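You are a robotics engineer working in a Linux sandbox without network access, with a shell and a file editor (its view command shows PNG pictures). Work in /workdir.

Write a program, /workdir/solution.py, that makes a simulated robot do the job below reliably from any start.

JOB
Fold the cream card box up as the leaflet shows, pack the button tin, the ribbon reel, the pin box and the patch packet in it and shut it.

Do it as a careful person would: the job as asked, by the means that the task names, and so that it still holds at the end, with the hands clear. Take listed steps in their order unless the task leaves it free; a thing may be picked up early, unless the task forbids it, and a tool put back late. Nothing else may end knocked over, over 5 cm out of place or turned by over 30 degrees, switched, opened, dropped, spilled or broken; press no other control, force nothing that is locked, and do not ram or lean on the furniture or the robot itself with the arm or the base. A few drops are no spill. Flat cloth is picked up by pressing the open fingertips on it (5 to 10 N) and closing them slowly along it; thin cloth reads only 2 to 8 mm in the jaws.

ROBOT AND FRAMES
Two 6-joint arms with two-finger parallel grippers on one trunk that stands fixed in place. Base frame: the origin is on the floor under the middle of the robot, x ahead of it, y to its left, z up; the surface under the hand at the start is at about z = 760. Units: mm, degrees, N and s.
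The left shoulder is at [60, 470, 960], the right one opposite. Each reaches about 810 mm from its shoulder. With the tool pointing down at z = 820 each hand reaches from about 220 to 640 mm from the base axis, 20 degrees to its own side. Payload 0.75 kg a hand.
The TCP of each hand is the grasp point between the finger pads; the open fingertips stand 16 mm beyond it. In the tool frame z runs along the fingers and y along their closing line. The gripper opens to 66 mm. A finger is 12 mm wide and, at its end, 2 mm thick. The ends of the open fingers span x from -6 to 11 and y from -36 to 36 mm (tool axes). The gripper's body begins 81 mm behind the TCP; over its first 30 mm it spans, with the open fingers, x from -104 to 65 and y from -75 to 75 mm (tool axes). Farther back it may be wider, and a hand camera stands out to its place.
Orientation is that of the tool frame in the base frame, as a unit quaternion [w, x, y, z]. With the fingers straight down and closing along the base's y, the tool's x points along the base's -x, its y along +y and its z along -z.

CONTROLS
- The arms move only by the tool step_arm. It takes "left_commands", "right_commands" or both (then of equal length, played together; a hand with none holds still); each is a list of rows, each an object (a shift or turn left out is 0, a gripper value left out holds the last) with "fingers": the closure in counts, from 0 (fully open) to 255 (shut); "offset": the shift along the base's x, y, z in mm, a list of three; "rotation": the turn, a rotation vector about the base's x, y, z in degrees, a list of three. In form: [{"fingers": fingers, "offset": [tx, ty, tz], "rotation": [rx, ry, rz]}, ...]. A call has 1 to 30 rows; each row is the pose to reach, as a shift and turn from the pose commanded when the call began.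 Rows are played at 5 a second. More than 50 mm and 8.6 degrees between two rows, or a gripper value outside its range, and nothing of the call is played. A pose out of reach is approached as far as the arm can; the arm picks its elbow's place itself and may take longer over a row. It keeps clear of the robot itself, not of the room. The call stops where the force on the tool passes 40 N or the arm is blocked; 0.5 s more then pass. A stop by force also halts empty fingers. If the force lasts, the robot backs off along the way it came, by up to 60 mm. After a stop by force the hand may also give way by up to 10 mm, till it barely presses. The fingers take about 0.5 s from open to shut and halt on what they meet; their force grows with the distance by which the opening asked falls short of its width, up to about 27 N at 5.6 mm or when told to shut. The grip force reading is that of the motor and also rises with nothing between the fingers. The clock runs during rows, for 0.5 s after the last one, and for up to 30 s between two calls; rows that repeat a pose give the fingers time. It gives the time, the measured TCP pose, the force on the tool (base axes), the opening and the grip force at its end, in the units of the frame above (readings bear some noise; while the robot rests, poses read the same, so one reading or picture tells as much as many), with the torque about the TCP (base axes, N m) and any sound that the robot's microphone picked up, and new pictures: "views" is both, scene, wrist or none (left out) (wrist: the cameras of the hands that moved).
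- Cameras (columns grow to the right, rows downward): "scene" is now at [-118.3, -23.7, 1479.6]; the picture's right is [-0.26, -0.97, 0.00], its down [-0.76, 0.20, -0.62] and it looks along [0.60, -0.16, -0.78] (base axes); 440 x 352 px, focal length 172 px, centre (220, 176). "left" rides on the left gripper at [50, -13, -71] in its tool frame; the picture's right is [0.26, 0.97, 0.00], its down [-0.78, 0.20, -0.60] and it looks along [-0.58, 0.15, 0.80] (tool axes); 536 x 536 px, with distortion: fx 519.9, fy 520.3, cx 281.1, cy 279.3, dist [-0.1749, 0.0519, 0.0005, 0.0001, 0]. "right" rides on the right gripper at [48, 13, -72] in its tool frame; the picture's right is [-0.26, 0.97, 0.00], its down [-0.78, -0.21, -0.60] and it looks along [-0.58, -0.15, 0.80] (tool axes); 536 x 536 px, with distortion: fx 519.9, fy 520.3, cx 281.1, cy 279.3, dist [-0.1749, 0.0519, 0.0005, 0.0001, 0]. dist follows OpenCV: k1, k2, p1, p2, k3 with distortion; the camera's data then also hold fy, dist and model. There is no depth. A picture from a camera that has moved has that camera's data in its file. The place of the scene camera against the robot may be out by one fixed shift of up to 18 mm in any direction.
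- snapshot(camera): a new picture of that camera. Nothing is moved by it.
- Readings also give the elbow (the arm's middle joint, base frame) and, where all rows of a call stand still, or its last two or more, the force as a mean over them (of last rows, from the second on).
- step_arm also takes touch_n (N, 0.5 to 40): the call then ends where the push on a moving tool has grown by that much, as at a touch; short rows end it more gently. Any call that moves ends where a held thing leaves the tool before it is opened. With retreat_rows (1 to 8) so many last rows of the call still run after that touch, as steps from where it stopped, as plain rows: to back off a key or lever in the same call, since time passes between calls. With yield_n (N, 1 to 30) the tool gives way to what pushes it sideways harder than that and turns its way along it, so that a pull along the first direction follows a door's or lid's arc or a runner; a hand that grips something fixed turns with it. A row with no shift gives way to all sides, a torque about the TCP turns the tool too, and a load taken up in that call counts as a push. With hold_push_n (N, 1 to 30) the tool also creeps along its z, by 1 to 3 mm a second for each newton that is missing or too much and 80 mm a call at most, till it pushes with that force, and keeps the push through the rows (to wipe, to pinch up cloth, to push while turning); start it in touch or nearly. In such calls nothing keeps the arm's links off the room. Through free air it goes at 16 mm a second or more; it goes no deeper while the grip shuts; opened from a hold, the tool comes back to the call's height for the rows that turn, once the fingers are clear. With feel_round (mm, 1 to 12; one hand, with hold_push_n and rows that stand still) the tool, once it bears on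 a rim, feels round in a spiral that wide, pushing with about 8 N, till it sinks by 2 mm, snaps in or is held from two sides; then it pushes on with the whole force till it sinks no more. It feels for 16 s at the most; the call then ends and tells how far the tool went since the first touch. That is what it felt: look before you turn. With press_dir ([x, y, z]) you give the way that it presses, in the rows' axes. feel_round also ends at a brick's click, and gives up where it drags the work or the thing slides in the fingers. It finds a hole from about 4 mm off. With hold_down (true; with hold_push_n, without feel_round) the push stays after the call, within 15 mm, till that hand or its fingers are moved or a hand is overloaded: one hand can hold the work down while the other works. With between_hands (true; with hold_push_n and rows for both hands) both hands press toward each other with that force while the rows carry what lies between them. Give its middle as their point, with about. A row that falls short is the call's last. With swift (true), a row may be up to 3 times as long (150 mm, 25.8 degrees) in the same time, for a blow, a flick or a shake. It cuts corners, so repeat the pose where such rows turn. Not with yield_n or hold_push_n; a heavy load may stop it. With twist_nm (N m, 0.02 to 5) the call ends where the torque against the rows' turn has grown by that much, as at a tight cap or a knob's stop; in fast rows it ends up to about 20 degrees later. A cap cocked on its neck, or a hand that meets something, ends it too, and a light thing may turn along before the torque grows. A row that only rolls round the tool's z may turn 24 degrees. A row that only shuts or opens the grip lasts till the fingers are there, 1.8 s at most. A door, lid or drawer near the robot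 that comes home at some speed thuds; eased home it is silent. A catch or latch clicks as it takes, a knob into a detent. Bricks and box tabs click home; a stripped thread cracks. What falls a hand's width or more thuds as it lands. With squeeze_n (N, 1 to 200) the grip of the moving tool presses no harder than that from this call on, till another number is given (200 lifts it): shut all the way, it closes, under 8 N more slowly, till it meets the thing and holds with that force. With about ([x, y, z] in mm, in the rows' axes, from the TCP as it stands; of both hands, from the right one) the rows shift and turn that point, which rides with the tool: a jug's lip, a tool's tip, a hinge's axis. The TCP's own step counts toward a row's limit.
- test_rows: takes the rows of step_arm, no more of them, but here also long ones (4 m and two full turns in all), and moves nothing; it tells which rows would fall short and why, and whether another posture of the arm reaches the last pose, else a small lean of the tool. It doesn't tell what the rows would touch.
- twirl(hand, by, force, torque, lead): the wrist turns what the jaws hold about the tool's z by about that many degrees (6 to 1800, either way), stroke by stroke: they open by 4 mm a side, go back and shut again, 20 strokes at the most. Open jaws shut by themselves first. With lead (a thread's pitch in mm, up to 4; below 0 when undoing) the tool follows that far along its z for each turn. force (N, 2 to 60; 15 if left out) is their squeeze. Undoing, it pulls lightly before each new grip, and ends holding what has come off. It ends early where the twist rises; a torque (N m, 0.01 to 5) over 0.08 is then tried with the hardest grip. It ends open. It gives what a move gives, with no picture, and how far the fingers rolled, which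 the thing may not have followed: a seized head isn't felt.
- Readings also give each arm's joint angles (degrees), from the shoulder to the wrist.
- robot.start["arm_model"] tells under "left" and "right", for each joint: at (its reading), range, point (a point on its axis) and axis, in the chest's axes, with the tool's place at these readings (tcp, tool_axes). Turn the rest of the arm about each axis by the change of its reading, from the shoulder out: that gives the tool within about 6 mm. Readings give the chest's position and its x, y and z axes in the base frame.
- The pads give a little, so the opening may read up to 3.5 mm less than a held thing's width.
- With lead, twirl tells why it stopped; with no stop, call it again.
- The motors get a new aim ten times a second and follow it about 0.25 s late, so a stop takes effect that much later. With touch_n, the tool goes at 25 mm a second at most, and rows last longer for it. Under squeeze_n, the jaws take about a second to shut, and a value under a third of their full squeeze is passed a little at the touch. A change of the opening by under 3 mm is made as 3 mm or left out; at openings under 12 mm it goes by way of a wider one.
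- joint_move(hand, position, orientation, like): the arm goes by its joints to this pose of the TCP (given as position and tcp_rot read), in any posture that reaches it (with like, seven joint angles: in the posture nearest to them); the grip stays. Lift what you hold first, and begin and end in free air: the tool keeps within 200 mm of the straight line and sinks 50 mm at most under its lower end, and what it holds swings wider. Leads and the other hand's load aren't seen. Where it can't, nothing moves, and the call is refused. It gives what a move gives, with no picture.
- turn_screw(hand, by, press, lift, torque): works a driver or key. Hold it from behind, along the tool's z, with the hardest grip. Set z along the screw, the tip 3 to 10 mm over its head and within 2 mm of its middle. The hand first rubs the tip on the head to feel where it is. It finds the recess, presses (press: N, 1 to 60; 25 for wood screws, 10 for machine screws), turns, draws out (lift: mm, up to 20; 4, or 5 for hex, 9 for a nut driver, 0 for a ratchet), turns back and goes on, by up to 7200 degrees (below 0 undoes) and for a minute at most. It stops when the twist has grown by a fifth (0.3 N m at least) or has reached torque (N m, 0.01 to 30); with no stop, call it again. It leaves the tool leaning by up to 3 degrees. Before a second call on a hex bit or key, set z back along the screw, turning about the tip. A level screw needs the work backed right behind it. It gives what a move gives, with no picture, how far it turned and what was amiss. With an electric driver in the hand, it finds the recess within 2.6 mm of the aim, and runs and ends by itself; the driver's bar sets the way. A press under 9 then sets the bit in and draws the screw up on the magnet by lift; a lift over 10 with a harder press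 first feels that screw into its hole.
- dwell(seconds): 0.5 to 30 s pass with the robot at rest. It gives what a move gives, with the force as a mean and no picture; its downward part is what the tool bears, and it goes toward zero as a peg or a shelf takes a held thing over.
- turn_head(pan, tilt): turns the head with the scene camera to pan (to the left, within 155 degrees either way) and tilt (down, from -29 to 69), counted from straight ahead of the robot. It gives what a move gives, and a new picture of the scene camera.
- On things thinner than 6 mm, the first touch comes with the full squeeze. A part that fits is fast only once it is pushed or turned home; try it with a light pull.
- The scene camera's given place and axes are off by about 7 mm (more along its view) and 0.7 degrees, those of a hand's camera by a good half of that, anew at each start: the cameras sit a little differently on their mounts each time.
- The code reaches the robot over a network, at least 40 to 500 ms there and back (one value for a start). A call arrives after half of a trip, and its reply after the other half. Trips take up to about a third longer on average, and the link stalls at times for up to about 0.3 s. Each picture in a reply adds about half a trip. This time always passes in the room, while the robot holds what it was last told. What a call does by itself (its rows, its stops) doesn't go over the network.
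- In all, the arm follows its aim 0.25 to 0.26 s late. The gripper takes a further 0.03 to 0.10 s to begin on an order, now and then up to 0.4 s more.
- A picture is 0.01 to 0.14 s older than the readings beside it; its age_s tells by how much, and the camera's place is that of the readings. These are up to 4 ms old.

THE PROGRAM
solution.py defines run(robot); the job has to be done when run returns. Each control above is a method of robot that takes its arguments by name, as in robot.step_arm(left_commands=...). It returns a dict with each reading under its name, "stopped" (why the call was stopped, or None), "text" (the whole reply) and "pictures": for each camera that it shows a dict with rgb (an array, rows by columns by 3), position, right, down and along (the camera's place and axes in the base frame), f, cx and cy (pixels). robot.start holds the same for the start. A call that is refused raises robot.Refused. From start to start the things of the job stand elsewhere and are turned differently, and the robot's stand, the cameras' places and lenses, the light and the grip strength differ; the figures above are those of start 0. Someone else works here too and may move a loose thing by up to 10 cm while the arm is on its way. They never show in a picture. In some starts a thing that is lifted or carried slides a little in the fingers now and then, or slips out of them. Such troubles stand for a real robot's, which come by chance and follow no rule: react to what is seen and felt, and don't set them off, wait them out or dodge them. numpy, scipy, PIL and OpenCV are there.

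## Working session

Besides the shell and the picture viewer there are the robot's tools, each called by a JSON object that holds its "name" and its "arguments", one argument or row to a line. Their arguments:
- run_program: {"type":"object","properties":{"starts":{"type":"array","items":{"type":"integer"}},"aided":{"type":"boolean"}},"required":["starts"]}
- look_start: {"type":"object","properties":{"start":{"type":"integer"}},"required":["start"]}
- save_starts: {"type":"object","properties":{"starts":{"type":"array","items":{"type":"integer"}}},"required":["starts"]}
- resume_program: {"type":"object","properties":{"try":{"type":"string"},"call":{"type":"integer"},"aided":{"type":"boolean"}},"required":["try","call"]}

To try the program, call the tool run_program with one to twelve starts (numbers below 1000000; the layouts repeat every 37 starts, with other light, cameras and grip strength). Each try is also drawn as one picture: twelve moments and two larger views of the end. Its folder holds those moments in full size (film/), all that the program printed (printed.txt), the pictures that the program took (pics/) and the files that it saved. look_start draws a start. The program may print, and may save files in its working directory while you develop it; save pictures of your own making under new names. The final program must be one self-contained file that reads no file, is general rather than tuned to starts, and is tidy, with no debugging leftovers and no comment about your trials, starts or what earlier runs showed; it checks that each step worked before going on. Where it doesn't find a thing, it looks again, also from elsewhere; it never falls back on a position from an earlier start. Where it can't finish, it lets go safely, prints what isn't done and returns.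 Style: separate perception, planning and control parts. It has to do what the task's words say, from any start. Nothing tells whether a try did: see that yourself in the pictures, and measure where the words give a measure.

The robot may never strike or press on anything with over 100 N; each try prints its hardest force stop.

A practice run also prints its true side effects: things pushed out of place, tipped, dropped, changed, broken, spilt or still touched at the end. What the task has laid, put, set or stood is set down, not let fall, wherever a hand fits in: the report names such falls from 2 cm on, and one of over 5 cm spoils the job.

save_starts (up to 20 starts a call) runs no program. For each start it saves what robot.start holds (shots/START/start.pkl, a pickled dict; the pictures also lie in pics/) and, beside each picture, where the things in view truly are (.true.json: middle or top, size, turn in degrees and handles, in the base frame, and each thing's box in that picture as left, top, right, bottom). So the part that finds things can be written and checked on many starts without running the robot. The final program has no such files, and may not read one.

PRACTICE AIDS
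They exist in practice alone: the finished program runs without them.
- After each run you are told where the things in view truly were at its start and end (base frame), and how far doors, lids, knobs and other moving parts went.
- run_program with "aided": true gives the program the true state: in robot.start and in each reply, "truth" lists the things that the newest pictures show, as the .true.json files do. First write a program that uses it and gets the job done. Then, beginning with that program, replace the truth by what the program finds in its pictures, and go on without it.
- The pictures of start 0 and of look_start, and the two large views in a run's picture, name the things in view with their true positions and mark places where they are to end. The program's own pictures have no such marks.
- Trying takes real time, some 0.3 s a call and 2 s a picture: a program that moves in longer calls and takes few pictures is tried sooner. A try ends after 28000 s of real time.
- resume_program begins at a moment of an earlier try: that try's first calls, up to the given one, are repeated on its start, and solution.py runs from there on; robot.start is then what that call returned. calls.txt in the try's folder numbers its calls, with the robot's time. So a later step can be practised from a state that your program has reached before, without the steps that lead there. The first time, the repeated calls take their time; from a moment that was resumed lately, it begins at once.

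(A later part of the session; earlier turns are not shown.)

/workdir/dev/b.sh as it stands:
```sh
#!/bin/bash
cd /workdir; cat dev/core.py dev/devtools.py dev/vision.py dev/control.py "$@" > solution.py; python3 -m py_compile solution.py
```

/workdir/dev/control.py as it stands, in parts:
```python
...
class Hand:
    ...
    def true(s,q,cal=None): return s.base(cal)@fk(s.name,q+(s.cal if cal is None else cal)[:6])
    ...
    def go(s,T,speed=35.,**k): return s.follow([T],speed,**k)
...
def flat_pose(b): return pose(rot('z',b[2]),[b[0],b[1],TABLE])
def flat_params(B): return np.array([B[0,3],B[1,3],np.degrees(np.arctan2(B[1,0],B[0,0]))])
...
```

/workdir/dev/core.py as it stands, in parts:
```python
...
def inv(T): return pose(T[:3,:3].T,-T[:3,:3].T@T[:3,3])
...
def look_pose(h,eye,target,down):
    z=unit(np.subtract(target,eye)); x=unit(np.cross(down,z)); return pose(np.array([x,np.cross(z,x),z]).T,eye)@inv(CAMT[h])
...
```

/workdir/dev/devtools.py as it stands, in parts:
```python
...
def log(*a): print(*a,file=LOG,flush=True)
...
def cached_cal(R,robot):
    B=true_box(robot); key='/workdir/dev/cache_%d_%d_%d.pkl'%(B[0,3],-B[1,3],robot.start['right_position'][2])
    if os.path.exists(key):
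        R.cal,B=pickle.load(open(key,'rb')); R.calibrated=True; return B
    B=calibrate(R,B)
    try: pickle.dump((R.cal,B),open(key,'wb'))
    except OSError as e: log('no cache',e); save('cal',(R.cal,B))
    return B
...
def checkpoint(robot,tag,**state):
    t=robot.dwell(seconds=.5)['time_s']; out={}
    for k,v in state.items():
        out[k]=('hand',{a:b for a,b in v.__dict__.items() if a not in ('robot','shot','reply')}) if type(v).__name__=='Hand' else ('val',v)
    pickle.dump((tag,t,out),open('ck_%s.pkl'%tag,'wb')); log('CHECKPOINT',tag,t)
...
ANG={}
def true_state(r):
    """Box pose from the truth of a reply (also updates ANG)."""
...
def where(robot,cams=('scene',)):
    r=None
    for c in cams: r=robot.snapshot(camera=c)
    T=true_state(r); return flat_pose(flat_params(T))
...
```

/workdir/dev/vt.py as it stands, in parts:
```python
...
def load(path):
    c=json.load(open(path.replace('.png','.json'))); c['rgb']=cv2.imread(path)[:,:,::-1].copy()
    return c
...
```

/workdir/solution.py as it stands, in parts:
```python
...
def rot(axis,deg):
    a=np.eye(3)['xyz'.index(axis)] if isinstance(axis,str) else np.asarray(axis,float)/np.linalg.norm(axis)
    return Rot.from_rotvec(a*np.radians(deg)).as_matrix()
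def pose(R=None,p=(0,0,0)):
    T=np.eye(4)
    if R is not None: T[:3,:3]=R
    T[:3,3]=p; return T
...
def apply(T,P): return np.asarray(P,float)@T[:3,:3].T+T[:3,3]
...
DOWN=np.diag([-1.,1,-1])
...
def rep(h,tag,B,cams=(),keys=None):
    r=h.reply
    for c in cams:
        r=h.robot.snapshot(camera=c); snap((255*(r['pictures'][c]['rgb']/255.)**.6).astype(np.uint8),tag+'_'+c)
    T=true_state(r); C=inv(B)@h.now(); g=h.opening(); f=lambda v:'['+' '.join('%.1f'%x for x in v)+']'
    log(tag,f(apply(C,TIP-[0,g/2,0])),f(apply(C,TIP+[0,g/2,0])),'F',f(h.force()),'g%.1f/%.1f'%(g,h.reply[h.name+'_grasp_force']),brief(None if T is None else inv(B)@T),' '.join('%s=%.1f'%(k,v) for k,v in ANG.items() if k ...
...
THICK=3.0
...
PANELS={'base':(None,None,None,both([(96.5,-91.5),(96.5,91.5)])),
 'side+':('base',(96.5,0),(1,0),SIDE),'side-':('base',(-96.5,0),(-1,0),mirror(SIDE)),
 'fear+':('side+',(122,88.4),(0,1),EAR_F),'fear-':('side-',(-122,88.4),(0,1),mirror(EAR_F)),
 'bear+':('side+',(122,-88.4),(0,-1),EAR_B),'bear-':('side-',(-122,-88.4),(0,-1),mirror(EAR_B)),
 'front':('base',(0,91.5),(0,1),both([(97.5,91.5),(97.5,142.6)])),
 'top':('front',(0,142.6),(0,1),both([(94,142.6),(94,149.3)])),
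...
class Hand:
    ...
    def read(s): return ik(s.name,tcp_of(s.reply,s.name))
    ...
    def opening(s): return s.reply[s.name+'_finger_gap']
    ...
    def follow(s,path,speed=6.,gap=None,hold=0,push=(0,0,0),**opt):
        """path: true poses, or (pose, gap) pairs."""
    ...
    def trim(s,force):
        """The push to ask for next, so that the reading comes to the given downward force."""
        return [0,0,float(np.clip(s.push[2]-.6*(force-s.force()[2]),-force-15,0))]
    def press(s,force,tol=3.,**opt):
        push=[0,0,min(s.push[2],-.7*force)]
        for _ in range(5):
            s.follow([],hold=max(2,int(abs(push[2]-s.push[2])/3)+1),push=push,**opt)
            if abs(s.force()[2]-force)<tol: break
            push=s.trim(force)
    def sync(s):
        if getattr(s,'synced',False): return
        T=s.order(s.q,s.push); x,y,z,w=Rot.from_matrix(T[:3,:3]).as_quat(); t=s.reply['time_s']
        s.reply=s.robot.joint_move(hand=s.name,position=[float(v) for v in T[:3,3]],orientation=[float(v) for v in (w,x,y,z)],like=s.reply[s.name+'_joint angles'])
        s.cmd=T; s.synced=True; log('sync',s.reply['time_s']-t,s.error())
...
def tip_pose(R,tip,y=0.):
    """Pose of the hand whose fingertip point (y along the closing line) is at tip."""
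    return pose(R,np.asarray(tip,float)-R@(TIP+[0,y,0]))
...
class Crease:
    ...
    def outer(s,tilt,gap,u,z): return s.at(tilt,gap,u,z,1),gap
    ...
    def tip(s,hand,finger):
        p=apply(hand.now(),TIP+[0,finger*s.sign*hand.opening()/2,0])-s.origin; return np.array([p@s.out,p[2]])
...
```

```bash
cd /workdir; cat dev/control.py; cat dev/fold.py; cat dev/e6.py; cat dev/e9.py; cat dev/r.py dev/m.py
```

```text
TABLE=760.
TIP=np.array([2.9,0,16.7])
GIVE=np.array([.14,.14,.13,.3,.28,.3])
COMPLY=np.array([.2,.18,.2,.4,.4,.5])
def gravity(h,q):
    _,F=fk(h,q,True); tq=np.zeros(6)
    for k,c,m in ((1,[20,0,200],.8),(2,[0,0,100],.33),(3,[0,0,60],.4),(4,[0,0,45],.12),(5,[-15,0,15],.75)):
        p=apply(F[k],c)
        for j in range(1,k+1):
            a=F[j][:3,'xyz'.index('zyyzyz'[j])]; d=p-F[j][:3,3]; tq[j]+=9.81e-3*m*(d[0]*a[1]-d[1]*a[0])
    return tq
def dead_band(g): return np.array([.18,.2+.085*abs(g[1]),.33,.2,.23,.15])
def counts(gap): return float(np.clip((65.9-gap)/.2595,0,255)) if gap>0 else 255.
def jacobian(h,q,point):
    _,F=fk(h,q,True); A=[F[j][:3,'xyz'.index('zyyzyz'[j])] for j in range(6)]
    return np.array([np.r_[np.cross(a,point-f[:3,3]),a] for a,f in zip(A,F)]).T
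class Hand:
    def __init__(s,robot,name):
        s.robot=robot; s.name=name; s.cal=np.zeros(18); s.lag=np.zeros(6); s.bias=np.zeros(6); s.push=np.zeros(3)
        s.reply=robot.start; s.q=s.read(); s.cmd=fk(name,s.q-GIVE*gravity(name,s.q)); s.gap=66.; s.calibrated=False; s.synced=False
    def base(s,cal=None): return twist((s.cal if cal is None else cal)[12:],SH[s.name])
    def mount(s,cal=None): return CAMT[s.name]@twist((s.cal if cal is None else cal)[6:12],np.zeros(3))
    def true(s,q,cal=None): return s.base(cal)@fk(s.name,q+(s.cal if cal is None else cal)[:6])
    def joints(s,T):
        q=ik(s.name,inv(s.base())@T); return None if q is None else q-s.cal[:6]
    def reaches(s,T,margin=3.):
        q=s.joints(T); return q is not None and bool(np.all((q>LIM[:,0]+margin)&(q<LIM[:,1]-margin))) and q[2]>22 and q[4]>12
    def read(s): return ik(s.name,tcp_of(s.reply,s.name))
    def now(s): return s.true(s.read())
    def opening(s): return s.reply[s.name+'_finger_gap']
    def force(s): return np.array(s.reply.get(s.name+'_mean force',s.reply[s.name+'_wrist_force']))
    def send(s,Ts,gaps,**opt):
        while Ts:
            rows=[dict(offset=[float(v) for v in T[:3,3]-s.cmd[:3,3]],rotation=[float(v) for v in rotvec(T[:3,:3]@s.cmd[:3,:3].T)],fingers=counts(g)) for T,g in zip(Ts[:30],gaps)]
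            s.reply=s.robot.step_arm(**{s.name+'_commands':rows},**opt); done=len(rows); s.cmd=Ts[done-1]; why=s.reply['stopped']
            trace(s)
            if why:
                log('STOP',why[:60]); s.cmd=tcp_of(s.reply,s.name); s.synced=False
                if 'held thing left' not in why:
                    s.q=s.read(); s.push=np.zeros(3); s.lag=np.zeros(6); return False
                done=int(re.search(r'row (\d+)',why).group(1))-1
                if np.linalg.norm(rotvec(Ts[done][:3,:3]@s.cmd[:3,:3].T))>8: Ts=Ts[:done]+[blend(s.cmd,Ts[done],.5)]+Ts[done:]; gaps=gaps[:done+1]+gaps[done:]
            Ts,gaps=Ts[done:],gaps[done:]
        return True
    @property
    def aim(s): return s.true(s.q)
    def order(s,q,push):
        g=gravity(s.name,q); tq=jacobian(s.name,q,apply(fk(s.name,q),TIP))[:3].T@push/1000
        s.lag=np.clip(s.lag+5*(q-s.q)+np.clip(.15*tq,-.4,.4),-1,1); s.q=q
        return fk(s.name,q-GIVE*g+COMPLY*tq+s.lag*dead_band(g)+s.bias)
    def follow(s,path,speed=6.,gap=None,hold=0,push=(0,0,0),**opt):
        """path: true poses, or (pose, gap) pairs."""
        Ts=[]; gaps=[]; push=np.asarray(push,float)
        if gap is not None: s.gap=gap
        for w in path:
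            T,g=w if isinstance(w,tuple) else (w,s.gap); A=s.aim
            n=int(max(1,np.ceil(np.linalg.norm(T[:3,3]-A[:3,3])/speed),np.ceil(np.linalg.norm(rotvec(T[:3,:3]@A[:3,:3].T))/min(7.,speed*.6))))
            for i in range(1,n+1):
                s.push=s.push+np.clip(push-s.push,-3,3)
                Ts.append(s.order(s.joints(blend(A,T,i/n)),s.push)); gaps.append(s.gap+(g-s.gap)*i/n)
            s.gap=g
        for _ in range(hold):
            s.push=s.push+np.clip(push-s.push,-3,3); Ts.append(s.order(s.q,s.push)); gaps.append(s.gap)
        return s.send(Ts,gaps,**opt)
    def go(s,T,speed=35.,**k): return s.follow([T],speed,**k)
    def error(s): return apply(s.now(),TIP)-apply(s.aim,TIP)
    def settle(s,tol=.7,tries=3):
        for _ in range(tries):
            e=s.q-s.read(); log('   settle',s.error(),e)
            if np.linalg.norm(s.error())<tol: break
            s.bias+=.8*e; new=np.where(abs(e)>.1,np.sign(e),s.lag); old=s.lag; rows=[]
            for t in (.5,1,1):
                s.lag=old+t*(new-old); rows.append(s.order(s.q,s.push))
            s.send(rows,[s.gap]*3)
    def trim(s,force):
        """The push to ask for next, so that the reading comes to the given downward force."""
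        return [0,0,float(np.clip(s.push[2]-.6*(force-s.force()[2]),-force-15,0))]
    def press(s,force,tol=3.,**opt):
        push=[0,0,min(s.push[2],-.7*force)]
        for _ in range(5):
            s.follow([],hold=max(2,int(abs(push[2]-s.push[2])/3)+1),push=push,**opt)
            if abs(s.force()[2]-force)<tol: break
            push=s.trim(force)
    def sync(s):
        if getattr(s,'synced',False): return
        T=s.order(s.q,s.push); x,y,z,w=Rot.from_matrix(T[:3,:3]).as_quat(); t=s.reply['time_s']
        s.reply=s.robot.joint_move(hand=s.name,position=[float(v) for v in T[:3,3]],orientation=[float(v) for v in (w,x,y,z)],like=s.reply[s.name+'_joint angles'])
        s.cmd=T; s.synced=True; log('sync',s.reply['time_s']-t,s.error())
    def look(s):
        r=s.robot.snapshot(camera=s.name); s.shot=r
        v=View(r['pictures'][s.name],s.name,s.opening(),s.mount() if s.calibrated else None); v.q=s.read(); v.T=s.true(v.q)@s.mount(); return v
def flat_pose(b): return pose(rot('z',b[2]),[b[0],b[1],TABLE])
def flat_params(B): return np.array([B[0,3],B[1,3],np.degrees(np.arctan2(B[1,0],B[0,0]))])
CAL_SD=np.array([1.5,.5,.5,3,1.5,3, .4,.4,.4,3,3,4, .3,.3,.3,1,1,1])
def bundle(hand,obs,b,free_box=True):
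    def res(x):
        B=flat_pose(x[18:] if free_box else b); r=[]
        for v,P,tgt,n in obs:
            r.append(((v.pix(apply(inv(hand.true(v.q,x[:18])@hand.mount(x[:18]))@B,P))-tgt)*n).sum(1)*np.sqrt(25/len(P))/.5)
        return np.concatenate(r+[x[:18]/CAL_SD,(x[18:]-b)/[30,30,5]])
    sol=least_squares(res,np.r_[hand.cal,b],x_scale=np.r_[CAL_SD,3,3,1]); hand.cal=sol.x[:18]
    return sol.x[18:] if free_box else b,np.sqrt(np.mean(sol.fun[:-21]**2))
def observe_flat(hand,B,first):
    v=hand.look(); B1,_=search_flat(v,B,*((56,9,4,4.) if first else (12,3,3,3.)))
    got=fit_flat(v,inv(v.T)@B1)
    if got is None: return None
    C,info=got; 
    if info['inl']<.75*info['n']: return None
    P,N,_=flat_edges(); uv,n,ok=image_edges(v,C,P,N); off,st=match(v,uv,n,2); g=ok&(st>.04)&(abs(off)<1)
    return v,P[g],(uv+off[:,None]*n)[g],n[g]
def view_pose(hand,B,yaw,tx,ty,target,dist):
    R=B[:3,:3]@rot('x',tx)@rot('y',ty)@rot('z',yaw)@DOWN@hand.mount()[:3,:3]
    return pose(R,apply(B,[*target,0])-R[:,2]*dist)@inv(hand.mount())
def calibrate(hand,B):
    obs=[]; b=flat_params(B)
    for k,(yaw,tx,ty,tgt,d) in enumerate([(15,0,25,(20,-10),400),(15,0,25,(20,-200),380),(-40,-25,0,(0,-150),300),(-70,-10,-15,(-20,-60),320),(-20,20,10,(0,50),280),(50,-20,30,(0,60),280),(100,-30,0,(0,40),330),(100,15,-10,(0,80),260)]):
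        T=view_pose(hand,flat_pose(b),yaw,tx,ty,tgt,d)
        if not hand.reaches(T): log('skip',k); continue
        hand.go(T,hold=2)
        o=observe_flat(hand,flat_pose(b),len(obs)<2)
        if o: obs.append(o); b,rms=bundle(hand,obs,b); pass
    hand.calibrated=True
    return flat_pose(b)
def tip_pose(R,tip,y=0.):
    """Pose of the hand whose fingertip point (y along the closing line) is at tip."""
    return pose(R,np.asarray(tip,float)-R@(TIP+[0,y,0]))
def relocate(hand,B):
    hand.go(view_pose(hand,B,15,0,25,(0,0),330),hold=2)
    v,P,tgt,n=observe_flat(hand,B,False)
    sol=least_squares(lambda b:((v.pix(apply(inv(v.T)@flat_pose(b),P))-tgt)*n).sum(1),flat_params(B),loss='cauchy')
    return flat_pose(sol.x)
class Crease:
    """A crease of a panel that lies on the table, as a plane frame: u runs outward from it, z up."""
    def __init__(s,B,name,along=0.,width=None,flip=False):
        _,p,d,poly=PANELS[name]; s.out=B[:3,:3]@[*d,0]; s.axis=np.cross(s.out,[0,0,1])
        s.origin=apply(B,[*p,0])+along*s.axis; s.width=width or max((np.array(poly)-p)@d)
        s.R=B[:3,:3]@rot('z',(90 if d[0] else 0)+(180 if flip else 0))@DOWN; s.sign=np.sign(s.R[:,1]@s.out)
    def at(s,tilt,gap,u,z,finger):
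        return tip_pose(rot(s.axis,tilt)@s.R,s.origin+u*s.out+[0,0,z],finger*s.sign*gap/2)
    def inner(s,tilt,gap,u,z): return s.at(tilt,gap,u,z,-1),gap
    def outer(s,tilt,gap,u,z): return s.at(tilt,gap,u,z,1),gap
    def face(s,angle,r):
        a=np.radians(angle); return np.array([r*np.cos(a)+1.5*np.sin(a),1.5+r*np.sin(a)-1.5*np.cos(a)])
    def tip(s,hand,finger):
        p=apply(hand.now(),TIP+[0,finger*s.sign*hand.opening()/2,0])-s.origin; return np.array([p@s.out,p[2]])
def shut(w): return w[0],0
def rest_after(angle): return max(0,.6*(angle-14))
DBG=dict(B=None,K=None)
def note(hand,tag,cams=()): rep(hand,tag,DBG['B'],cams,DBG['K'])
def land(hand,w,above=70):
    T,g=w; up=lambda dz:(pose(None,[0,0,dz])@T,g)
    hand.follow([up(above)],30); hand.sync(); hand.follow([up(7)],10); hand.follow([up(0)],2)
def pinch_up(hand,c,angle,top=30):
    """Ends with the inner finger still on the card; gives the angle that the panel keeps, or None."""
    d=7 if c.width>48 else 10; P=lambda a,g,dz=0:c.inner(a,g,-d,3+dz)
    g0=d+c.width*np.cos(np.radians(angle)); land(hand,P(-2.5,min(66,g0+9))); hand.follow([P(-2.5,g0+2)],1.5); hand.press(19); note(hand,'push')
    hand.follow([shut(P(-2.5,g0))],5,gap=0,hold=4,push=hand.push,squeeze_n=9); note(hand,'sq')
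    for a in (top/2,top):
        hand.follow([shut(P(a,hand.opening()-1))],7,push=hand.trim(20),squeeze_n=9 if a<=15 else 7); note(hand,'a%d'%a)
        if hand.opening()<c.width-6: break
    g=hand.opening(); held=g>=c.width-6; wide=min(66,g0+9)
    hand.follow([P(a,min(g+6,66)),P(a,wide)],3,gap=g,hold=1,push=[0,0,-8])
    if not held: hand.follow([P(a,wide,15),P(0,wide,70)],12); return None
    hand.follow([P(-2.5,wide)],10,push=[0,0,-8]); note(hand,'back')
    return max(angle,rest_after(top+6+angle))
def roll_over(hand,c,angle,top=130,landed=False):
    e=c.face(angle,c.width); z0=max(-.5,e[1]-15); h=e[1]-z0; t0=-2.5 if z0<3 else 0
    def W(th,t):
        psi=np.radians(th-t); a=np.radians(t); g=float(np.clip((h+3*np.cos(psi))/np.tan(psi)+3*np.sin(psi)-.12*h,3,c.width+6))
        o=c.face(th,c.width)-h*np.array([-np.sin(a),np.cos(a)])-.12*h*np.array([np.cos(a),np.sin(a)])
        return c.outer(t,g,*o)
    T,g=W(angle,t0); o=e-[.12*h,h]
    if not landed: land(hand,c.outer(t0,min(66,g+11),o[0]+7,o[1]))
    hand.follow([c.outer(t0,g+3,o[0]+1,o[1])],2,push=[0,0,-8 if z0<3 else 0])
    hand.follow([(T,0)],5,gap=0,hold=3,push=hand.push,squeeze_n=10); note(hand,'sq')
    tilt=lambda th:t0+(top-84-t0)*(th-angle)/(top-angle)
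    for a0,a1,sq in ((angle,30,13),(30,55,18),(55,90,22),(90,top,26)):
        if a1<=angle: continue
        hand.follow([shut(W(th,tilt(th))) for th in np.linspace(max(a0,angle),a1,8)[1:]],8,push=[0,0,-6],squeeze_n=sq); note(hand,'r%d'%a1)
    r=c.width-h; th=rest_after(top)
    hand.follow([shut(W(a,a-84)) for a in np.linspace(top,th+8,8)[1:]],10); note(hand,'ret')
    T=hand.aim; hand.follow([(T,24)],gap=24,hold=2); hand.follow([T@pose(None,[0,0,-25]),pose(None,[0,0,45])@T@pose(None,[0,0,-25])],12)
def crease_down(hand,c,angle,top=160):
    d=c.width-13; P=lambda t,g:c.inner(t,g,-d,3)
    land(hand,P(2,66)); hand.press(16); note(hand,'push')
    def at(th):
        r=np.interp(th,[60,90,120,180],[.55,.6,.55,.45])*c.width; v=c.face(th,r)-[-d,2]; return np.degrees(np.arctan2(v[1],v[0])),np.linalg.norm(v)
    hand.follow([P(15,58)],6,push=hand.push,squeeze_n=20)
    for ths in ((85,95,105),(115,125,135),(142,150),(155,160)):
        hand.follow([P(*at(th)) for th in ths],6,push=hand.trim(16)); note(hand,'c%d'%ths[-1])
    u,z=c.face(160,.48*c.width)
    hand.follow([c.outer(8,25,u,z),c.outer(0,40,u,z),c.outer(-3,55,u,z-1)],5,push=[0,0,-8]); note(hand,'step')
    for z in (6,3):
        hand.follow([c.outer(-3,55,u-1,z)],2,hold=1,push=[0,0,-8]); note(hand,'f%d'%z)
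    hand.press(20); note(hand,'flat',('left',))
    F=lambda th:c.outer(0,66,*c.face(th,22))
    hand.follow([F(150),F(120),c.outer(0,66,10,30),c.outer(0,66,20,75)],6)
def run(robot):
    R=Hand(robot,'right'); L=Hand(robot,'left')
    B=cached_cal(R,robot); OFF=B@inv(flat_pose(flat_params(true_state(robot.start))))
    L.go(look_pose('left',apply(B,[-90,330,130]),apply(B,[-60,-100,20]),[0,0,1]))
    for name in ('wing-',):
        DBG['K']=[name]
        for it in range(3):
            DBG['B']=B=OFF@where(robot,('scene','right')); log('---',name); c=Crease(B,name,along=0)
            a=pinch_up(R,c,ANG.get(name,0)); note(R,'p',('right',))
            if a: break
        roll_over(R,c,a,landed=True); note(R,'up',('right',))
        checkpoint(robot,'half',R=R,L=L,OFF=OFF)
        DBG['B']=B=OFF@where(robot,('scene','right')); crease_down(R,Crease(B,name),ANG[name]); note(R,'up',('right',))
    checkpoint(robot,'side',R=R,L=L,OFF=OFF)
def run(robot):
    st=restore(robot); R,L,OFF=st['R'],st['L'],st['OFF']; name='side-'; K=[name]
    B=OFF@where(robot); crease_down(R,Crease(B,name),ANG[name],B,K); rep(R,'up',B,('left',),K); log(R.error())
    checkpoint(robot,'side',R=R,L=L,OFF=OFF)
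import sys,glob,pickle,re
run=sorted(glob.glob('/workdir/runs/*'))[-1] if sys.argv[1]=='last' else glob.glob('/workdir/runs/'+sys.argv[1]+'*')[0]
f=run+'/ck_%s.pkl'%sys.argv[2]; open('/workdir/dev/resume.txt','w').write(f)
t=[l.split()[-1] for l in open(run+'/log.txt') if l.startswith('CHECKPOINT '+sys.argv[2]+' ')][-1]
print(run,t)
for l in open(run+'/calls.txt'):
    if 'dwell' in l: print(l.strip()[:80])
import sys,glob,cv2,numpy as np,os
# montage: m.py run pattern cols size [crop x0 y0 x1 y1]
run=sys.argv[1]
if run=='last': run=sorted(glob.glob('/workdir/runs/*'))[-1]
else: run=glob.glob('/workdir/runs/'+run+'*')[0]
fs=sorted(sum([glob.glob(run+'/'+p) for p in sys.argv[2].split(',')],[])); cols=int(sys.argv[3]); sz=int(sys.argv[4]); ims=[]
for f in fs:
    im=cv2.imread(f)
    if im.shape[0]==536: im=cv2.rotate(im,cv2.ROTATE_180)
    if len(sys.argv)>5: x0,y0,x1,y1=map(int,sys.argv[5:9]); im=im[y0:y1,x0:x1]
    h0=ims[0].shape[0] if ims else int(sz*im.shape[0]/im.shape[1])
    im=cv2.resize(im,(sz,h0),interpolation=cv2.INTER_AREA if sz<im.shape[1] else cv2.INTER_CUBIC)
    cv2.putText(im,os.path.basename(f)[:-4],(3,14),0,.5,(0,255,255),1,cv2.LINE_AA); ims.append(im)
while len(ims)%cols: ims.append(ims[0]*0)
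cv2.imwrite('/workdir/v/a.png',np.vstack([np.hstack(ims[i:i+cols]) for i in range(0,len(ims),cols)]))
```

```bash
cd /workdir; ls start0/pics runs | tail -40; cat runs/023_start19/log.txt | tail -50; cat runs/023_start19/calls.txt | tail -5
```

```text
runs:
002_start1
004_start19
005_start19
006_start19
006_start21
007_start21
008_start19
009_start19
009_start21
010_start19
011_start19
012_start19
013_start19
014_start19
015_start19
016_start19
017_start19
018_start19
019_start19
020_start19
021_start19
022_start19
023_start19

start0/pics:
000_left.json
000_left.png
000_right.json
000_right.png
000_scene.json
000_scene.png
--- wing-
sync 0.8999999999999995 [-0.8 -0.1 -1.9]
push [-83.5 -229.8 0.9] [-139.6 -229.4 -1.2] F [1.7 -1.2 16.7] g56.2/0.0 (-4.8 3.4 0.3|0.1 -0.2 0.5) 
sq [-84.9 -229.7 0.8] [-135.8 -229.4 -1.1] F [2.0 -0.9 13.0] g50.9/6.6 (-5.9 3.3 0.3|0.1 -0.2 0.4) 
a15 [-85.1 -229.9 0.9] [-133.0 -229.6 14.1] F [-6.3 0.9 21.6] g49.7/6.5 (-5.9 3.3 0.3|0.1 -0.1 0.4) wing-=21.2
a30 [-92.4 -229.4 3.0] [-113.8 -229.4 15.5] F [-0.6 -0.3 0.8] g24.7/0.0 (-7.1 2.8 0.2|0.1 -0.2 -0.1) wing-=7.5
p [-80.2 -230.5 73.7] [-142.8 -230.4 73.7] F [3.2 -0.7 -0.8] g62.6/0.1 (0.4 3.3 0.2|0.1 -0.1 0.9) wing-=7.5
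--- wing-
push [-82.8 -230.4 0.6] [-139.7 -229.9 -1.5] F [1.3 -1.2 16.4] g56.9/0.6 (-4.8 3.5 0.3|0.1 -0.2 0.5) wing-=7.5
sq [-83.9 -230.2 0.7] [-135.4 -229.9 -1.5] F [3.6 -2.1 13.8] g51.5/5.9 (-5.9 3.6 0.3|0.1 -0.2 0.4) wing-=7.5
a15 [-84.3 -230.2 0.9] [-132.2 -230.0 14.2] F [-4.0 1.0 19.8] g49.7/8.9 (-5.9 3.6 0.3|0.1 -0.1 0.4) wing-=29.4
a30 [-84.5 -230.2 1.3] [-125.4 -230.1 25.3] F [-5.6 1.5 24.5] g47.5/8.6 (-5.9 3.6 0.3|0.1 -0.1 0.4) wing-=47.7
back [-83.6 -230.7 1.3] [-145.8 -230.8 -0.7] F [2.5 -1.0 -1.8] g62.3/0.1 (-5.0 3.6 0.2|0.1 -0.1 0.7) wing-=20.1
p [-83.6 -230.7 1.3] [-145.8 -230.8 -0.7] F [2.5 -1.0 -1.8] g62.3/0.1 (-5.0 3.6 0.2|0.1 -0.1 0.7) wing-=20.1
sq [-87.8 -230.1 0.8] [-130.6 -229.9 -1.0] F [-3.2 0.0 12.3] g42.8/8.7 (-5.5 3.5 0.3|0.1 -0.1 0.6) wing-=20.5
r30 [-99.0 -229.9 5.4] [-128.2 -229.9 6.9] F [-1.6 0.8 5.5] g29.2/10.3 (-5.4 3.6 0.3|0.1 -0.1 0.6) wing-=31.9
r55 [-103.5 -229.7 16.3] [-119.9 -229.8 20.4] F [-3.0 -0.7 3.1] g16.9/15.7 (-6.1 3.6 0.3|0.1 -0.1 0.4) wing-=57.0
r90 [-92.3 -230.1 26.6] [-96.7 -230.1 29.0] F [-1.4 1.0 1.3] g5.0/17.2 (-9.4 2.4 0.5|-0.0 0.0 -0.1) wing-=102.3
r130 [-72.9 -230.2 20.3] [-74.3 -230.2 21.8] F [-3.8 0.4 0.6] g2.0/33.0 (-4.0 2.6 0.6|-0.0 0.3 0.1) wing-=134.0
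ret [-95.3 -230.9 30.5] [-97.1 -230.9 30.3] F [2.2 -1.2 -1.1] g1.8/32.7 (-5.3 2.6 1.9|-0.3 0.5 0.3) wing-=82.5
up [-89.4 -231.9 101.0] [-113.0 -231.7 98.4] F [0.0 -0.3 -1.0] g23.8/0.0 (-4.9 2.6 0.3|0.0 0.2 0.5) wing-=68.6
CHECKPOINT half 72.2
push [-62.0 -229.5 0.8] [-127.9 -229.6 3.1] F [-0.5 0.1 14.0] g65.9/0.1 (-4.8 3.5 0.2|0.1 -0.1 0.5) wing-=68.6
c105 [-64.7 -230.0 1.7] [-88.9 -230.0 24.9] F [-5.6 1.2 18.5] g33.5/0.0 (-5.7 3.3 0.2|0.1 0.0 0.2) wing-=114.5
c135 [-65.6 -230.1 1.3] [-80.3 -230.1 17.8] F [-8.0 0.6 17.9] g22.1/0.1 (-5.7 3.3 0.2|0.1 0.0 0.2) wing-=132.5
c150 [-62.2 -230.1 2.0] [-74.3 -230.1 13.4] F [-0.1 0.0 8.7] g16.7/0.0 (-4.5 3.4 0.3|0.1 -0.3 0.7) wing-=143.0
c160 [-62.1 -229.9 1.8] [-73.2 -229.9 9.8] F [0.0 0.1 10.9] g13.7/0.0 (-4.5 3.4 0.3|0.1 -0.3 0.7) wing-=153.1
step [-20.9 -230.0 8.2] [-76.3 -230.0 6.4] F [1.5 -1.0 -1.4] g55.4/1.1 (0.8 6.3 0.2|0.1 0.0 3.5) wing-=88.2
f6 [-21.9 -229.7 3.8] [-77.2 -229.7 2.0] F [-0.4 -0.8 0.9] g55.3/0.0 (1.8 6.2 0.1|0.1 0.0 3.5) wing-=83.2
f3 [-20.6 -229.7 1.6] [-75.9 -229.8 -0.4] F [0.4 0.3 1.7] g55.3/0.4 (1.8 6.2 0.1|0.1 0.0 3.5) wing-=83.2
flat [-20.8 -229.9 0.6] [-76.1 -229.7 -1.6] F [0.7 -0.4 18.9] g55.4/0.9 (1.8 6.2 0.2|0.1 0.0 3.5) wing-=83.1
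up [-45.9 -230.1 74.5] [-112.0 -230.2 74.6] F [-0.1 0.1 -3.6] g66.1/0.1 (2.8 6.1 0.3|0.1 -0.1 3.4) wing-=83.1
CHECKPOINT side 105.2
62 99.5 s step_arm
63 99.7 s snapshot
64 103.7 s step_arm
65 103.9 s snapshot
66 105.2 s dwell
```

View /workdir/start0/pics/000_scene.png

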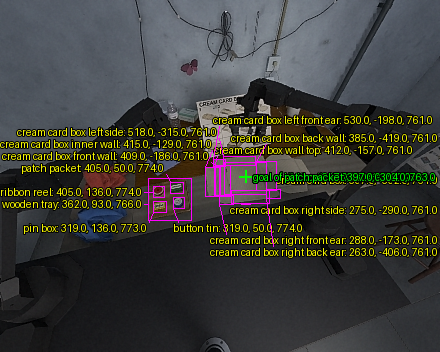

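```bash
cd /workdir; ls v pics | head -50; ls runs/002_start1 runs/002_start1/pics runs/004_start19/pics | head -60; python3 - <<'E'
import json
d=json.load(open('shots/19/pics/000_scene.true.json'))
for t in (d if isinstance(d,list) else d['things']): print(t)
E
```

```text
pics:

v:
a.png
b.png
rights.png
s0.png
scenes.png
runs/002_start1:
pics

runs/002_start1/pics:
000_left.json
000_left.png
000_right.json
000_right.png
000_scene.json
000_scene.png

runs/004_start19/pics:
000_left.json
000_left.png
000_right.json
000_right.png
000_scene.json
000_scene.png
001_right.json
001_right.png
002_right.json
002_right.png
003_right.json
003_right.png
005_right.json
005_right.png
006_right.json
006_right.png
006_scene.json
006_scene.png
{'name': 'cream card box', 'centre': [395.0, -300.0, 761.0], 'size': [193.0, 183.0, 3.0], 'yaw': 180.0, 'tilt': 0, 'foot_top_z': [760.0, 763.0], 'box': [266, 119, 306, 152]}
{'name': 'button tin', 'centre': [425.0, 136.0, 774.0], 'size': [49.0, 49.0, 20.0], 'yaw': -106.0, 'tilt': 0, 'foot_top_z': [764.0, 784.0], 'box': [194, 119, 204, 129]}
{'name': 'cream card box inside', 'top': [395.0, -302.0, 763.0], 'size': [166.0, 146.0], 'yaw': 180.0}
{'name': 'ribbon reel', 'centre': [319.0, 77.0, 774.0], 'size': [50.0, 50.0, 20.0], 'yaw': -106.0, 'tilt': 0, 'foot_top_z': [764.0, 784.0], 'box': [204, 137, 215, 148]}
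{'name': 'pin box', 'centre': [402.0, 53.0, 773.0], 'size': [52.0, 36.0, 18.0], 'yaw': -106.0, 'tilt': 0, 'foot_top_z': [764.0, 782.0], 'box': [209, 124, 221, 134]}
{'name': 'patch packet', 'centre': [342.0, 160.0, 774.0], 'size': [56.0, 42.0, 20.0], 'yaw': -106.0, 'tilt': 0, 'foot_top_z': [764.0, 784.0], 'box': [186, 131, 200, 143]}
{'name': 'cream card box left side', 'centre': [517.0, -300.0, 761.0], 'moves': 'turns', 'axis': [0.0, -1.0, 0.0], 'pivot': [491.0, -300.0, 761.0], 'now': -0.0, 'shut_open': [90.0, 0.0], 'box': [266, 111, 300, 121]}
{'name': 'cream card box front wall', 'centre': [395.0, -183.0, 761.0], 'moves': 'turns', 'axis': [1.0, 0.0, 0.0], 'pivot': [395.0, -209.0, 761.0], 'now': -0.0, 'shut_open': [90.0, 0.0], 'box': [256, 118, 268, 151]}
{'name': 'cream card box back wall', 'centre': [395.0, -418.0, 761.0], 'moves': 'turns', 'axis': [-1.0, 0.0, 0.0], 'pivot': [395.0, -392.0, 761.0], 'now': -0.0, 'shut_open': [90.0, 0.0], 'box': [301, 121, 317, 153]}
{'name': 'cream card box left front ear', 'centre': [517.0, -183.0, 761.0], 'handles': [[507.0, -160.0, 761.0]], 'moves': 'turns', 'axis': [1.0, 0.0, 0.0], 'pivot': [518.0, -212.0, 761.0], 'now': -0.0, 'shut_open': [90.0, 0.0], 'box': [255, 111, 267, 119]}
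{'name': 'cream card box wall top', 'centre': [395.0, -154.0, 761.0], 'moves': 'turns', 'axis': [1.0, 0.0, 0.0], 'pivot': [395.0, -158.0, 761.0], 'now': 0.0, 'shut_open': [90.0, 0.0], 'box': [255, 119, 257, 149]}
{'name': 'cream card box left back ear', 'centre': [517.0, -417.0, 761.0], 'handles': [[507.0, -439.0, 761.0]], 'moves': 'turns', 'axis': [-1.0, 0.0, 0.0], 'pivot': [518.0, -389.0, 761.0], 'now': 0.0, 'shut_open': [90.0, 0.0], 'box': [299, 113, 311, 121]}
{'name': 'cream card box right side', 'centre': [273.0, -300.0, 761.0], 'moves': 'turns', 'axis': [0.0, 1.0, 0.0], 'pivot': [298.0, -300.0, 761.0], 'now': 0.0, 'shut_open': [90.0, 0.0], 'box': [268, 150, 307, 162]}
{'name': 'leaflet', 'centre': [673.0, -370.0, 893.0], 'size': [420.0, 193.0, 265.0], 'yaw': -97.0, 'tilt': 0, 'foot_top_z': [760.0, 1025.0], 'box': [254, 31, 363, 113]}
{'name': 'cream card box inner wall', 'centre': [395.0, -126.0, 761.0], 'handles': [[395.0, -109.0, 761.0]], 'moves': 'turns', 'axis': [1.0, 0.0, 0.0], 'pivot': [395.0, -151.0, 761.0], 'now': 0.0, 'shut_open': [90.0, 0.0], 'box': [245, 119, 256, 149]}
{'name': 'wooden tray', 'centre': [372.0, 107.0, 766.0], 'size': [190.0, 190.0, 12.0], 'yaw': -106.0, 'tilt': 0, 'foot_top_z': [760.0, 772.0], 'box': [180, 115, 228, 155]}
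```

```bash
cd /workdir; ls runs/004_start19 runs/004_start19/film; python3 dev/m.py 004 'pics/00[1-6]_right.png' 3 500
```

```text
runs/004_start19:
calls.txt
film
film.png
pics
printed.txt
solution.py

runs/004_start19/film:
00_0s.png
01_0s.png
02_6s.png
03_6s.png
04_6s.png
05_6s.png
06_11s.png
07_11s.png
08_11s.png
09_11s.png
10_11s.png
11_11s.png
```

View /workdir/v/a.png

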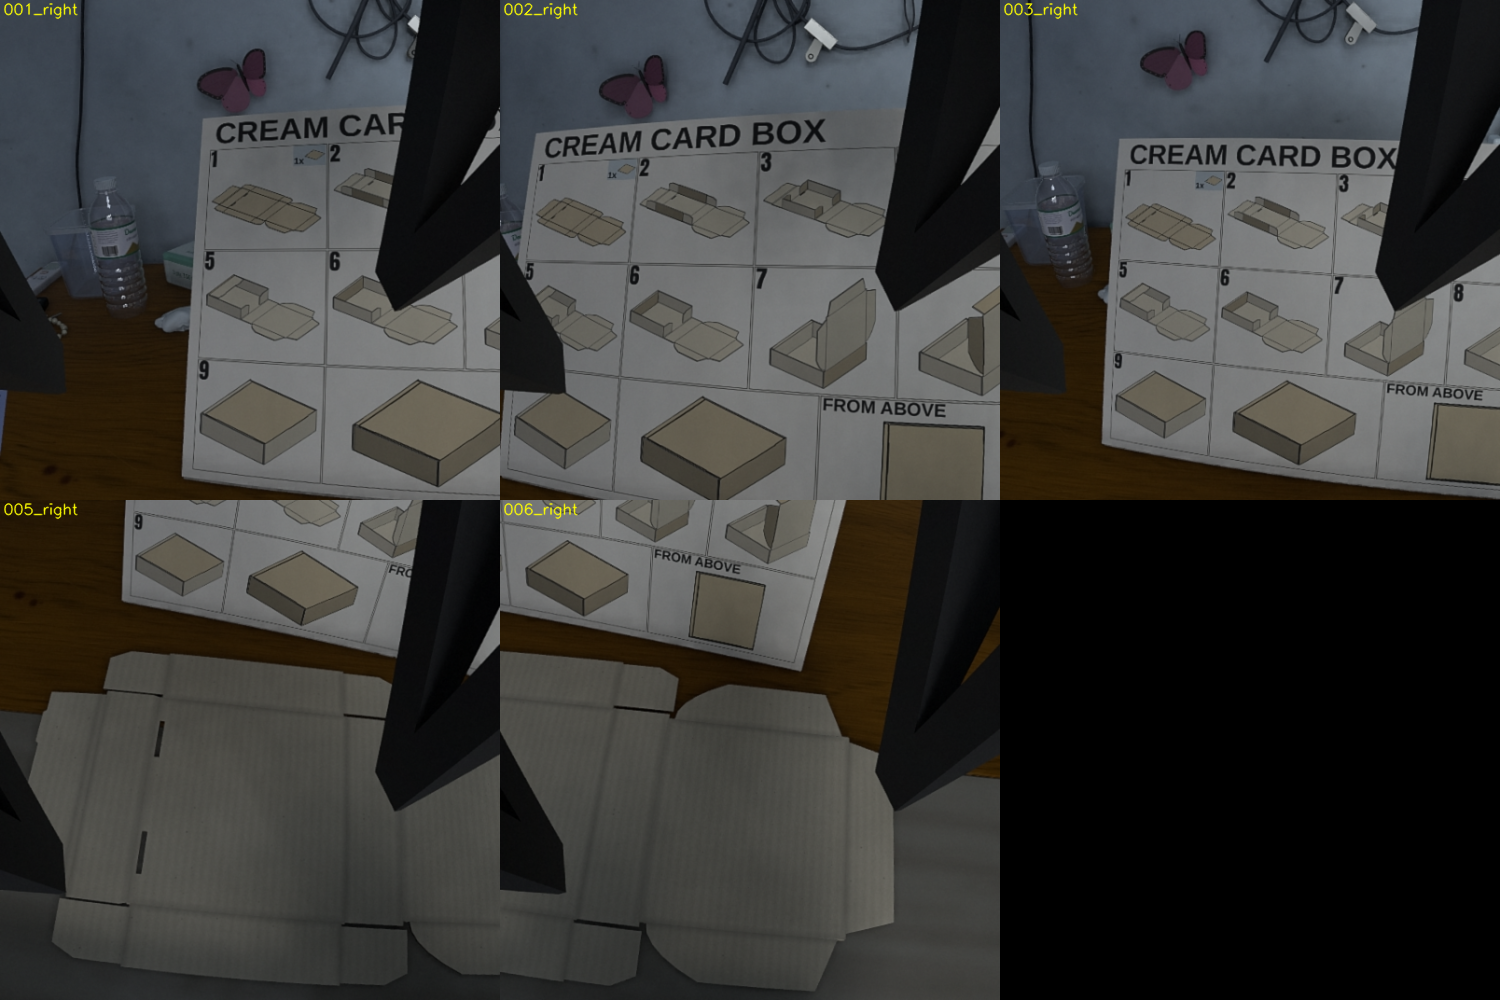

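```bash
cd /workdir; cp dev/fold.py dev/fold_old.py; cat > dev/fold.py <<'E'
RELIEF=.12; TILT_MAX=45.
def rest_after(angle,hinges=1): return max(0,.6*(angle-14*hinges))
class Crease:
    """A crease that lies on the table, as a plane: u runs outward from it, z up.
    links: (length, share of the angle, fixed angle) of the panels beyond it."""
    def __init__(s,B,name,along=0.,flip=False,links=None):
        _,p,d,poly=PANELS[name]; s.out=B[:3,:3]@[*d,0]; s.axis=np.cross(s.out,[0,0,1])
        s.origin=apply(B,[*p,0])+along*s.axis; s.links=links or [(max((np.array(poly)-p)@d),1,0)]
        s.R=B[:3,:3]@rot('z',(90 if d[0] else 0)+(180 if flip else 0))@DOWN; s.sign=np.sign(s.R[:,1]@s.out)
        s.width=max(l for l,_,_ in s.links); s.hinges=sum(k>0 for _,k,_ in s.links)
    def at(s,tilt,gap,d,dz=0.):
        """The inner fingertip stands on the card, d inside the crease."""
        return tip_pose(rot(s.axis,tilt)@s.R,s.origin-d*s.out+[0,0,THICK+dz],-s.sign*gap/2)
    def face(s,angle,side=1):
        p=np.array([0,THICK/2]); a=0; P=[]
        for length,share,fixed in s.links:
            a+=np.radians(share*angle+fixed); t=np.array([np.cos(a),np.sin(a)])
            P.append(p+np.outer(np.linspace(0,length,100),t)+side*THICK/2*np.array([t[1],-t[0]])); p=p+length*t
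        return np.vstack(P)
    def seen(s,angle,d,tilt,side=1):
        """The panel's face along the closing line and up the fingers, from the inner fingertip."""
        a=np.radians(tilt); P=s.face(angle,side)-[-d,THICK-1]
        return P@[np.cos(a),np.sin(a)],P@[-np.sin(a),np.cos(a)]
    def gap(s,angle,d,tilt):
        q,h=s.seen(angle,d,tilt); return max((q-RELIEF*h)[h>-3.5],default=0.)
    def room(s,angle,d,tilt):
        q,h=s.seen(angle,d,tilt,-1); return min((q+RELIEF*h)[h>0],default=99.)
    def angle_at(s,gap,d,tilt):
        A=np.arange(tilt+15,181.); return A[np.argmin([abs(s.gap(a,d,tilt)-gap) for a in A])]
    def anchor(s,angle): return float(min(66-(7 if angle<15 else 4.5)-s.gap(angle,0,0),s.width+4))
    def plan(s,start,goal,d):
        """(angle, tilt, gap) of one stroke: the edge rides on the outer finger, later the fingertip pushes the face."""
        path=[]; k=np.argmax(s.seen(start,d,0)[0]) if start<60 else -1; h0=s.seen(start,d,0)[1][k]
        for angle in np.r_[np.arange(start+5,goal-2,5.),goal]:
            e=s.face(angle)[k]-[-d,THICK-1]; tip=s.face(angle)[-35]-[-d,THICK-1]
            ride=np.degrees(np.arctan2(e[1],e[0])-np.arcsin(min(1,h0/np.linalg.norm(e)))); push=np.degrees(np.arctan2(tip[1],tip[0]))
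            tilt=min(TILT_MAX,ride if angle<75 else push if angle>130 else max(ride,min(push,angle-55)))
            if (ride>TILT_MAX and angle-tilt<55) or s.room(angle,d,tilt)<1: break
            path.append((angle,tilt,s.gap(angle,d,tilt)))
        return path
DBG=dict(B=None,K=None)
def note(hand,tag,cams=()): rep(hand,tag,DBG['B'],cams,DBG['K'])
def hover(hand,T,gap,above=75):
    hand.follow([(pose(None,[0,0,above])@T,gap)],30); hand.sync()
def stroke(hand,c,start,goal,d=None):
    """One anchored stroke.  Gives the angle that the panel got to, or None where it slipped."""
    d=d or c.anchor(start); t0=-2.5 if start<12 else 0; g0=c.gap(start,d,t0)
    hand.follow([(c.at(t0,66,d,7),66)],10); hand.follow([(c.at(t0,66,d),66)],2); hand.press(18); note(hand,'push d=%.0f'%d)
    shift=0
    if start<32:
        hand.follow([(c.at(t0,g0+2,d),g0+2)],1.5,push=hand.push); hand.follow([(c.at(t0,g0,d),0)],5,gap=0,hold=4,push=hand.push,squeeze_n=8)
        shift=float(np.clip(hand.opening()-g0,-4,4)); note(hand,'sq %.1f'%(hand.opening()-g0))
    d+=shift; path=c.plan(start,goal,d); reached=None; tilt=t0
    for part in np.array_split(path,int(np.ceil(len(path)/5))):
        riding=part[0][0]-part[0][1]<38 and start<32
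        way=[(c.at(t,g,d-shift),0 if riding else g-1) for a,t,g in part]
        hand.follow(way,8,gap=0 if riding else None,push=hand.trim(20 if part[-1][0]<140 else 28),squeeze_n=8 if riding else 25)
        angle,tilt,g=part[-1]; note(hand,'a%d t%d g%d'%(angle,tilt,g))
        if hand.opening()<g-7: reached=None; break
        reached=angle
    g=hand.opening(); d-=shift
    hand.follow([(c.at(tilt,min(66,g+6),d),min(66,g+6)),(c.at(min(tilt,30),66,d),66),(c.at(0,66,d),66)],8,gap=g,push=[0,0,-8])
    hand.follow([(c.at(0,66,d,7),66)],7)
    return reached
E
cat > dev/t3.py <<'E'
import os; os.chdir('/tmp')
exec(open('/workdir/solution.py').read())
B=np.eye(4)
for name,links,goal in (('side-',None,135),('wing-',None,178),('top',[(6.7,.5,0),(49.1,.5,0)],172),('front',[(51.1,1,0),(6.7,0,43)],102)):
    c=Crease(B,name,links=links); a=0
    for i in range(5):
        d=c.anchor(a); p=c.plan(a,goal,d); print(name,'from %.0f d=%.1f'%(a,d),' '.join('%d/%d/%d'%w for w in p[::3]+p[-1:]))
        a=rest_after(p[-1][0],c.hinges)
        if p[-1][0]>=goal: break
E
echo > /tmp/empty.py; dev/b.sh dev/fold.py; python3 dev/t3.py
```

```text
side- from 0 d=8.0 5/4/58 20/17/58 35/30/57 50/43/56 50/43/56
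side- from 22 d=15.7 26/3/61 41/15/59 56/26/56 71/37/53 76/41/51
side- from 38 d=23.8 42/3/60 57/12/56 72/21/51 87/32/46 102/45/42 117/45/29 132/45/18 135/45/18
wing- from 0 d=15.2 5/3/58 20/14/58 35/26/56 50/37/54 55/41/53
wing- from 25 d=23.2 29/3/60 44/12/58 59/21/54 74/31/50 89/40/45 94/43/43
wing- from 48 d=35.1 53/2/59 68/8/54 83/28/54 98/40/49 113/45/40 128/45/28 143/45/23 158/45/16 163/45/14
wing- from 90 d=47.6 94/31/59 109/34/49 124/36/40 139/35/34 154/30/28 169/17/27 178/5/44
top from 0 d=3.0 5/4/58 20/17/58 35/31/58 45/40/57
top from 10 d=4.6 15/4/58 30/17/58 45/30/57 60/43/56 60/43/56
top from 19 d=9.9 24/3/61 39/15/59 54/27/57 69/39/55 74/43/54
top from 28 d=13.6 32/3/60 47/14/58 62/25/56 77/36/52 87/44/50
top from 36 d=18.0 40/3/60 55/13/57 70/23/53 85/33/48 100/45/44 115/45/32 130/45/21 145/45/18 155/45/17
front from 0 d=2.3 5/4/58 20/19/58 35/33/58 45/43/57
front from 19 d=11.1 23/4/61 38/16/59 53/29/57 68/41/54 68/41/54
front from 33 d=19.4 37/3/60 52/13/56 67/24/52 82/34/48 92/41/44
front from 47 d=29.8 52/2/59 67/10/54 82/27/53 97/42/49 102/45/47
```

```bash
cd /workdir; python3 - <<'E'
s=open('dev/fold.py').read()
s=s.replace("max((q-RELIEF*h)[h>-3.5],default=0.)","max((q-RELIEF*h)[h>(-3.5 if angle<90 else 0)],default=0.)")
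s+='''
def crease(hand,c,name,goal,start=0.,OFF=None):
    hover(hand,c.at(0,66,c.anchor(start)),66)
    for _ in range(7):
        got=stroke(hand,c,start,goal); note(hand,'got %s'%got,('right',))
        start=ANG[name]+(ANG['inner'] if name=='top' else 0)
        if got and got>=goal-1: break
    hand.follow([pose(None,[0,0,70])@hand.aim],15)
'''
open('dev/fold.py','w').write(s)
E
cat > dev/e10.py <<'E'
def run(robot):
    R=Hand(robot,'right'); L=Hand(robot,'left')
    B=cached_cal(R,robot); OFF=B@inv(flat_pose(flat_params(true_state(robot.start))))
    L.go(look_pose('left',apply(B,[-90,330,130]),apply(B,[-30,0,20]),[0,0,1]))
    for name in ('side-','side+'):
        DBG['K']=[name]; DBG['B']=B=OFF@where(robot,('scene',)); log('---',name)
        crease(R,Crease(B,name),name,135); note(R,'up',('left',))
    checkpoint(robot,'sides',R=R,L=L,OFF=OFF)
E
dev/b.sh dev/fold.py dev/e10.py
```

```text
(no output)
```

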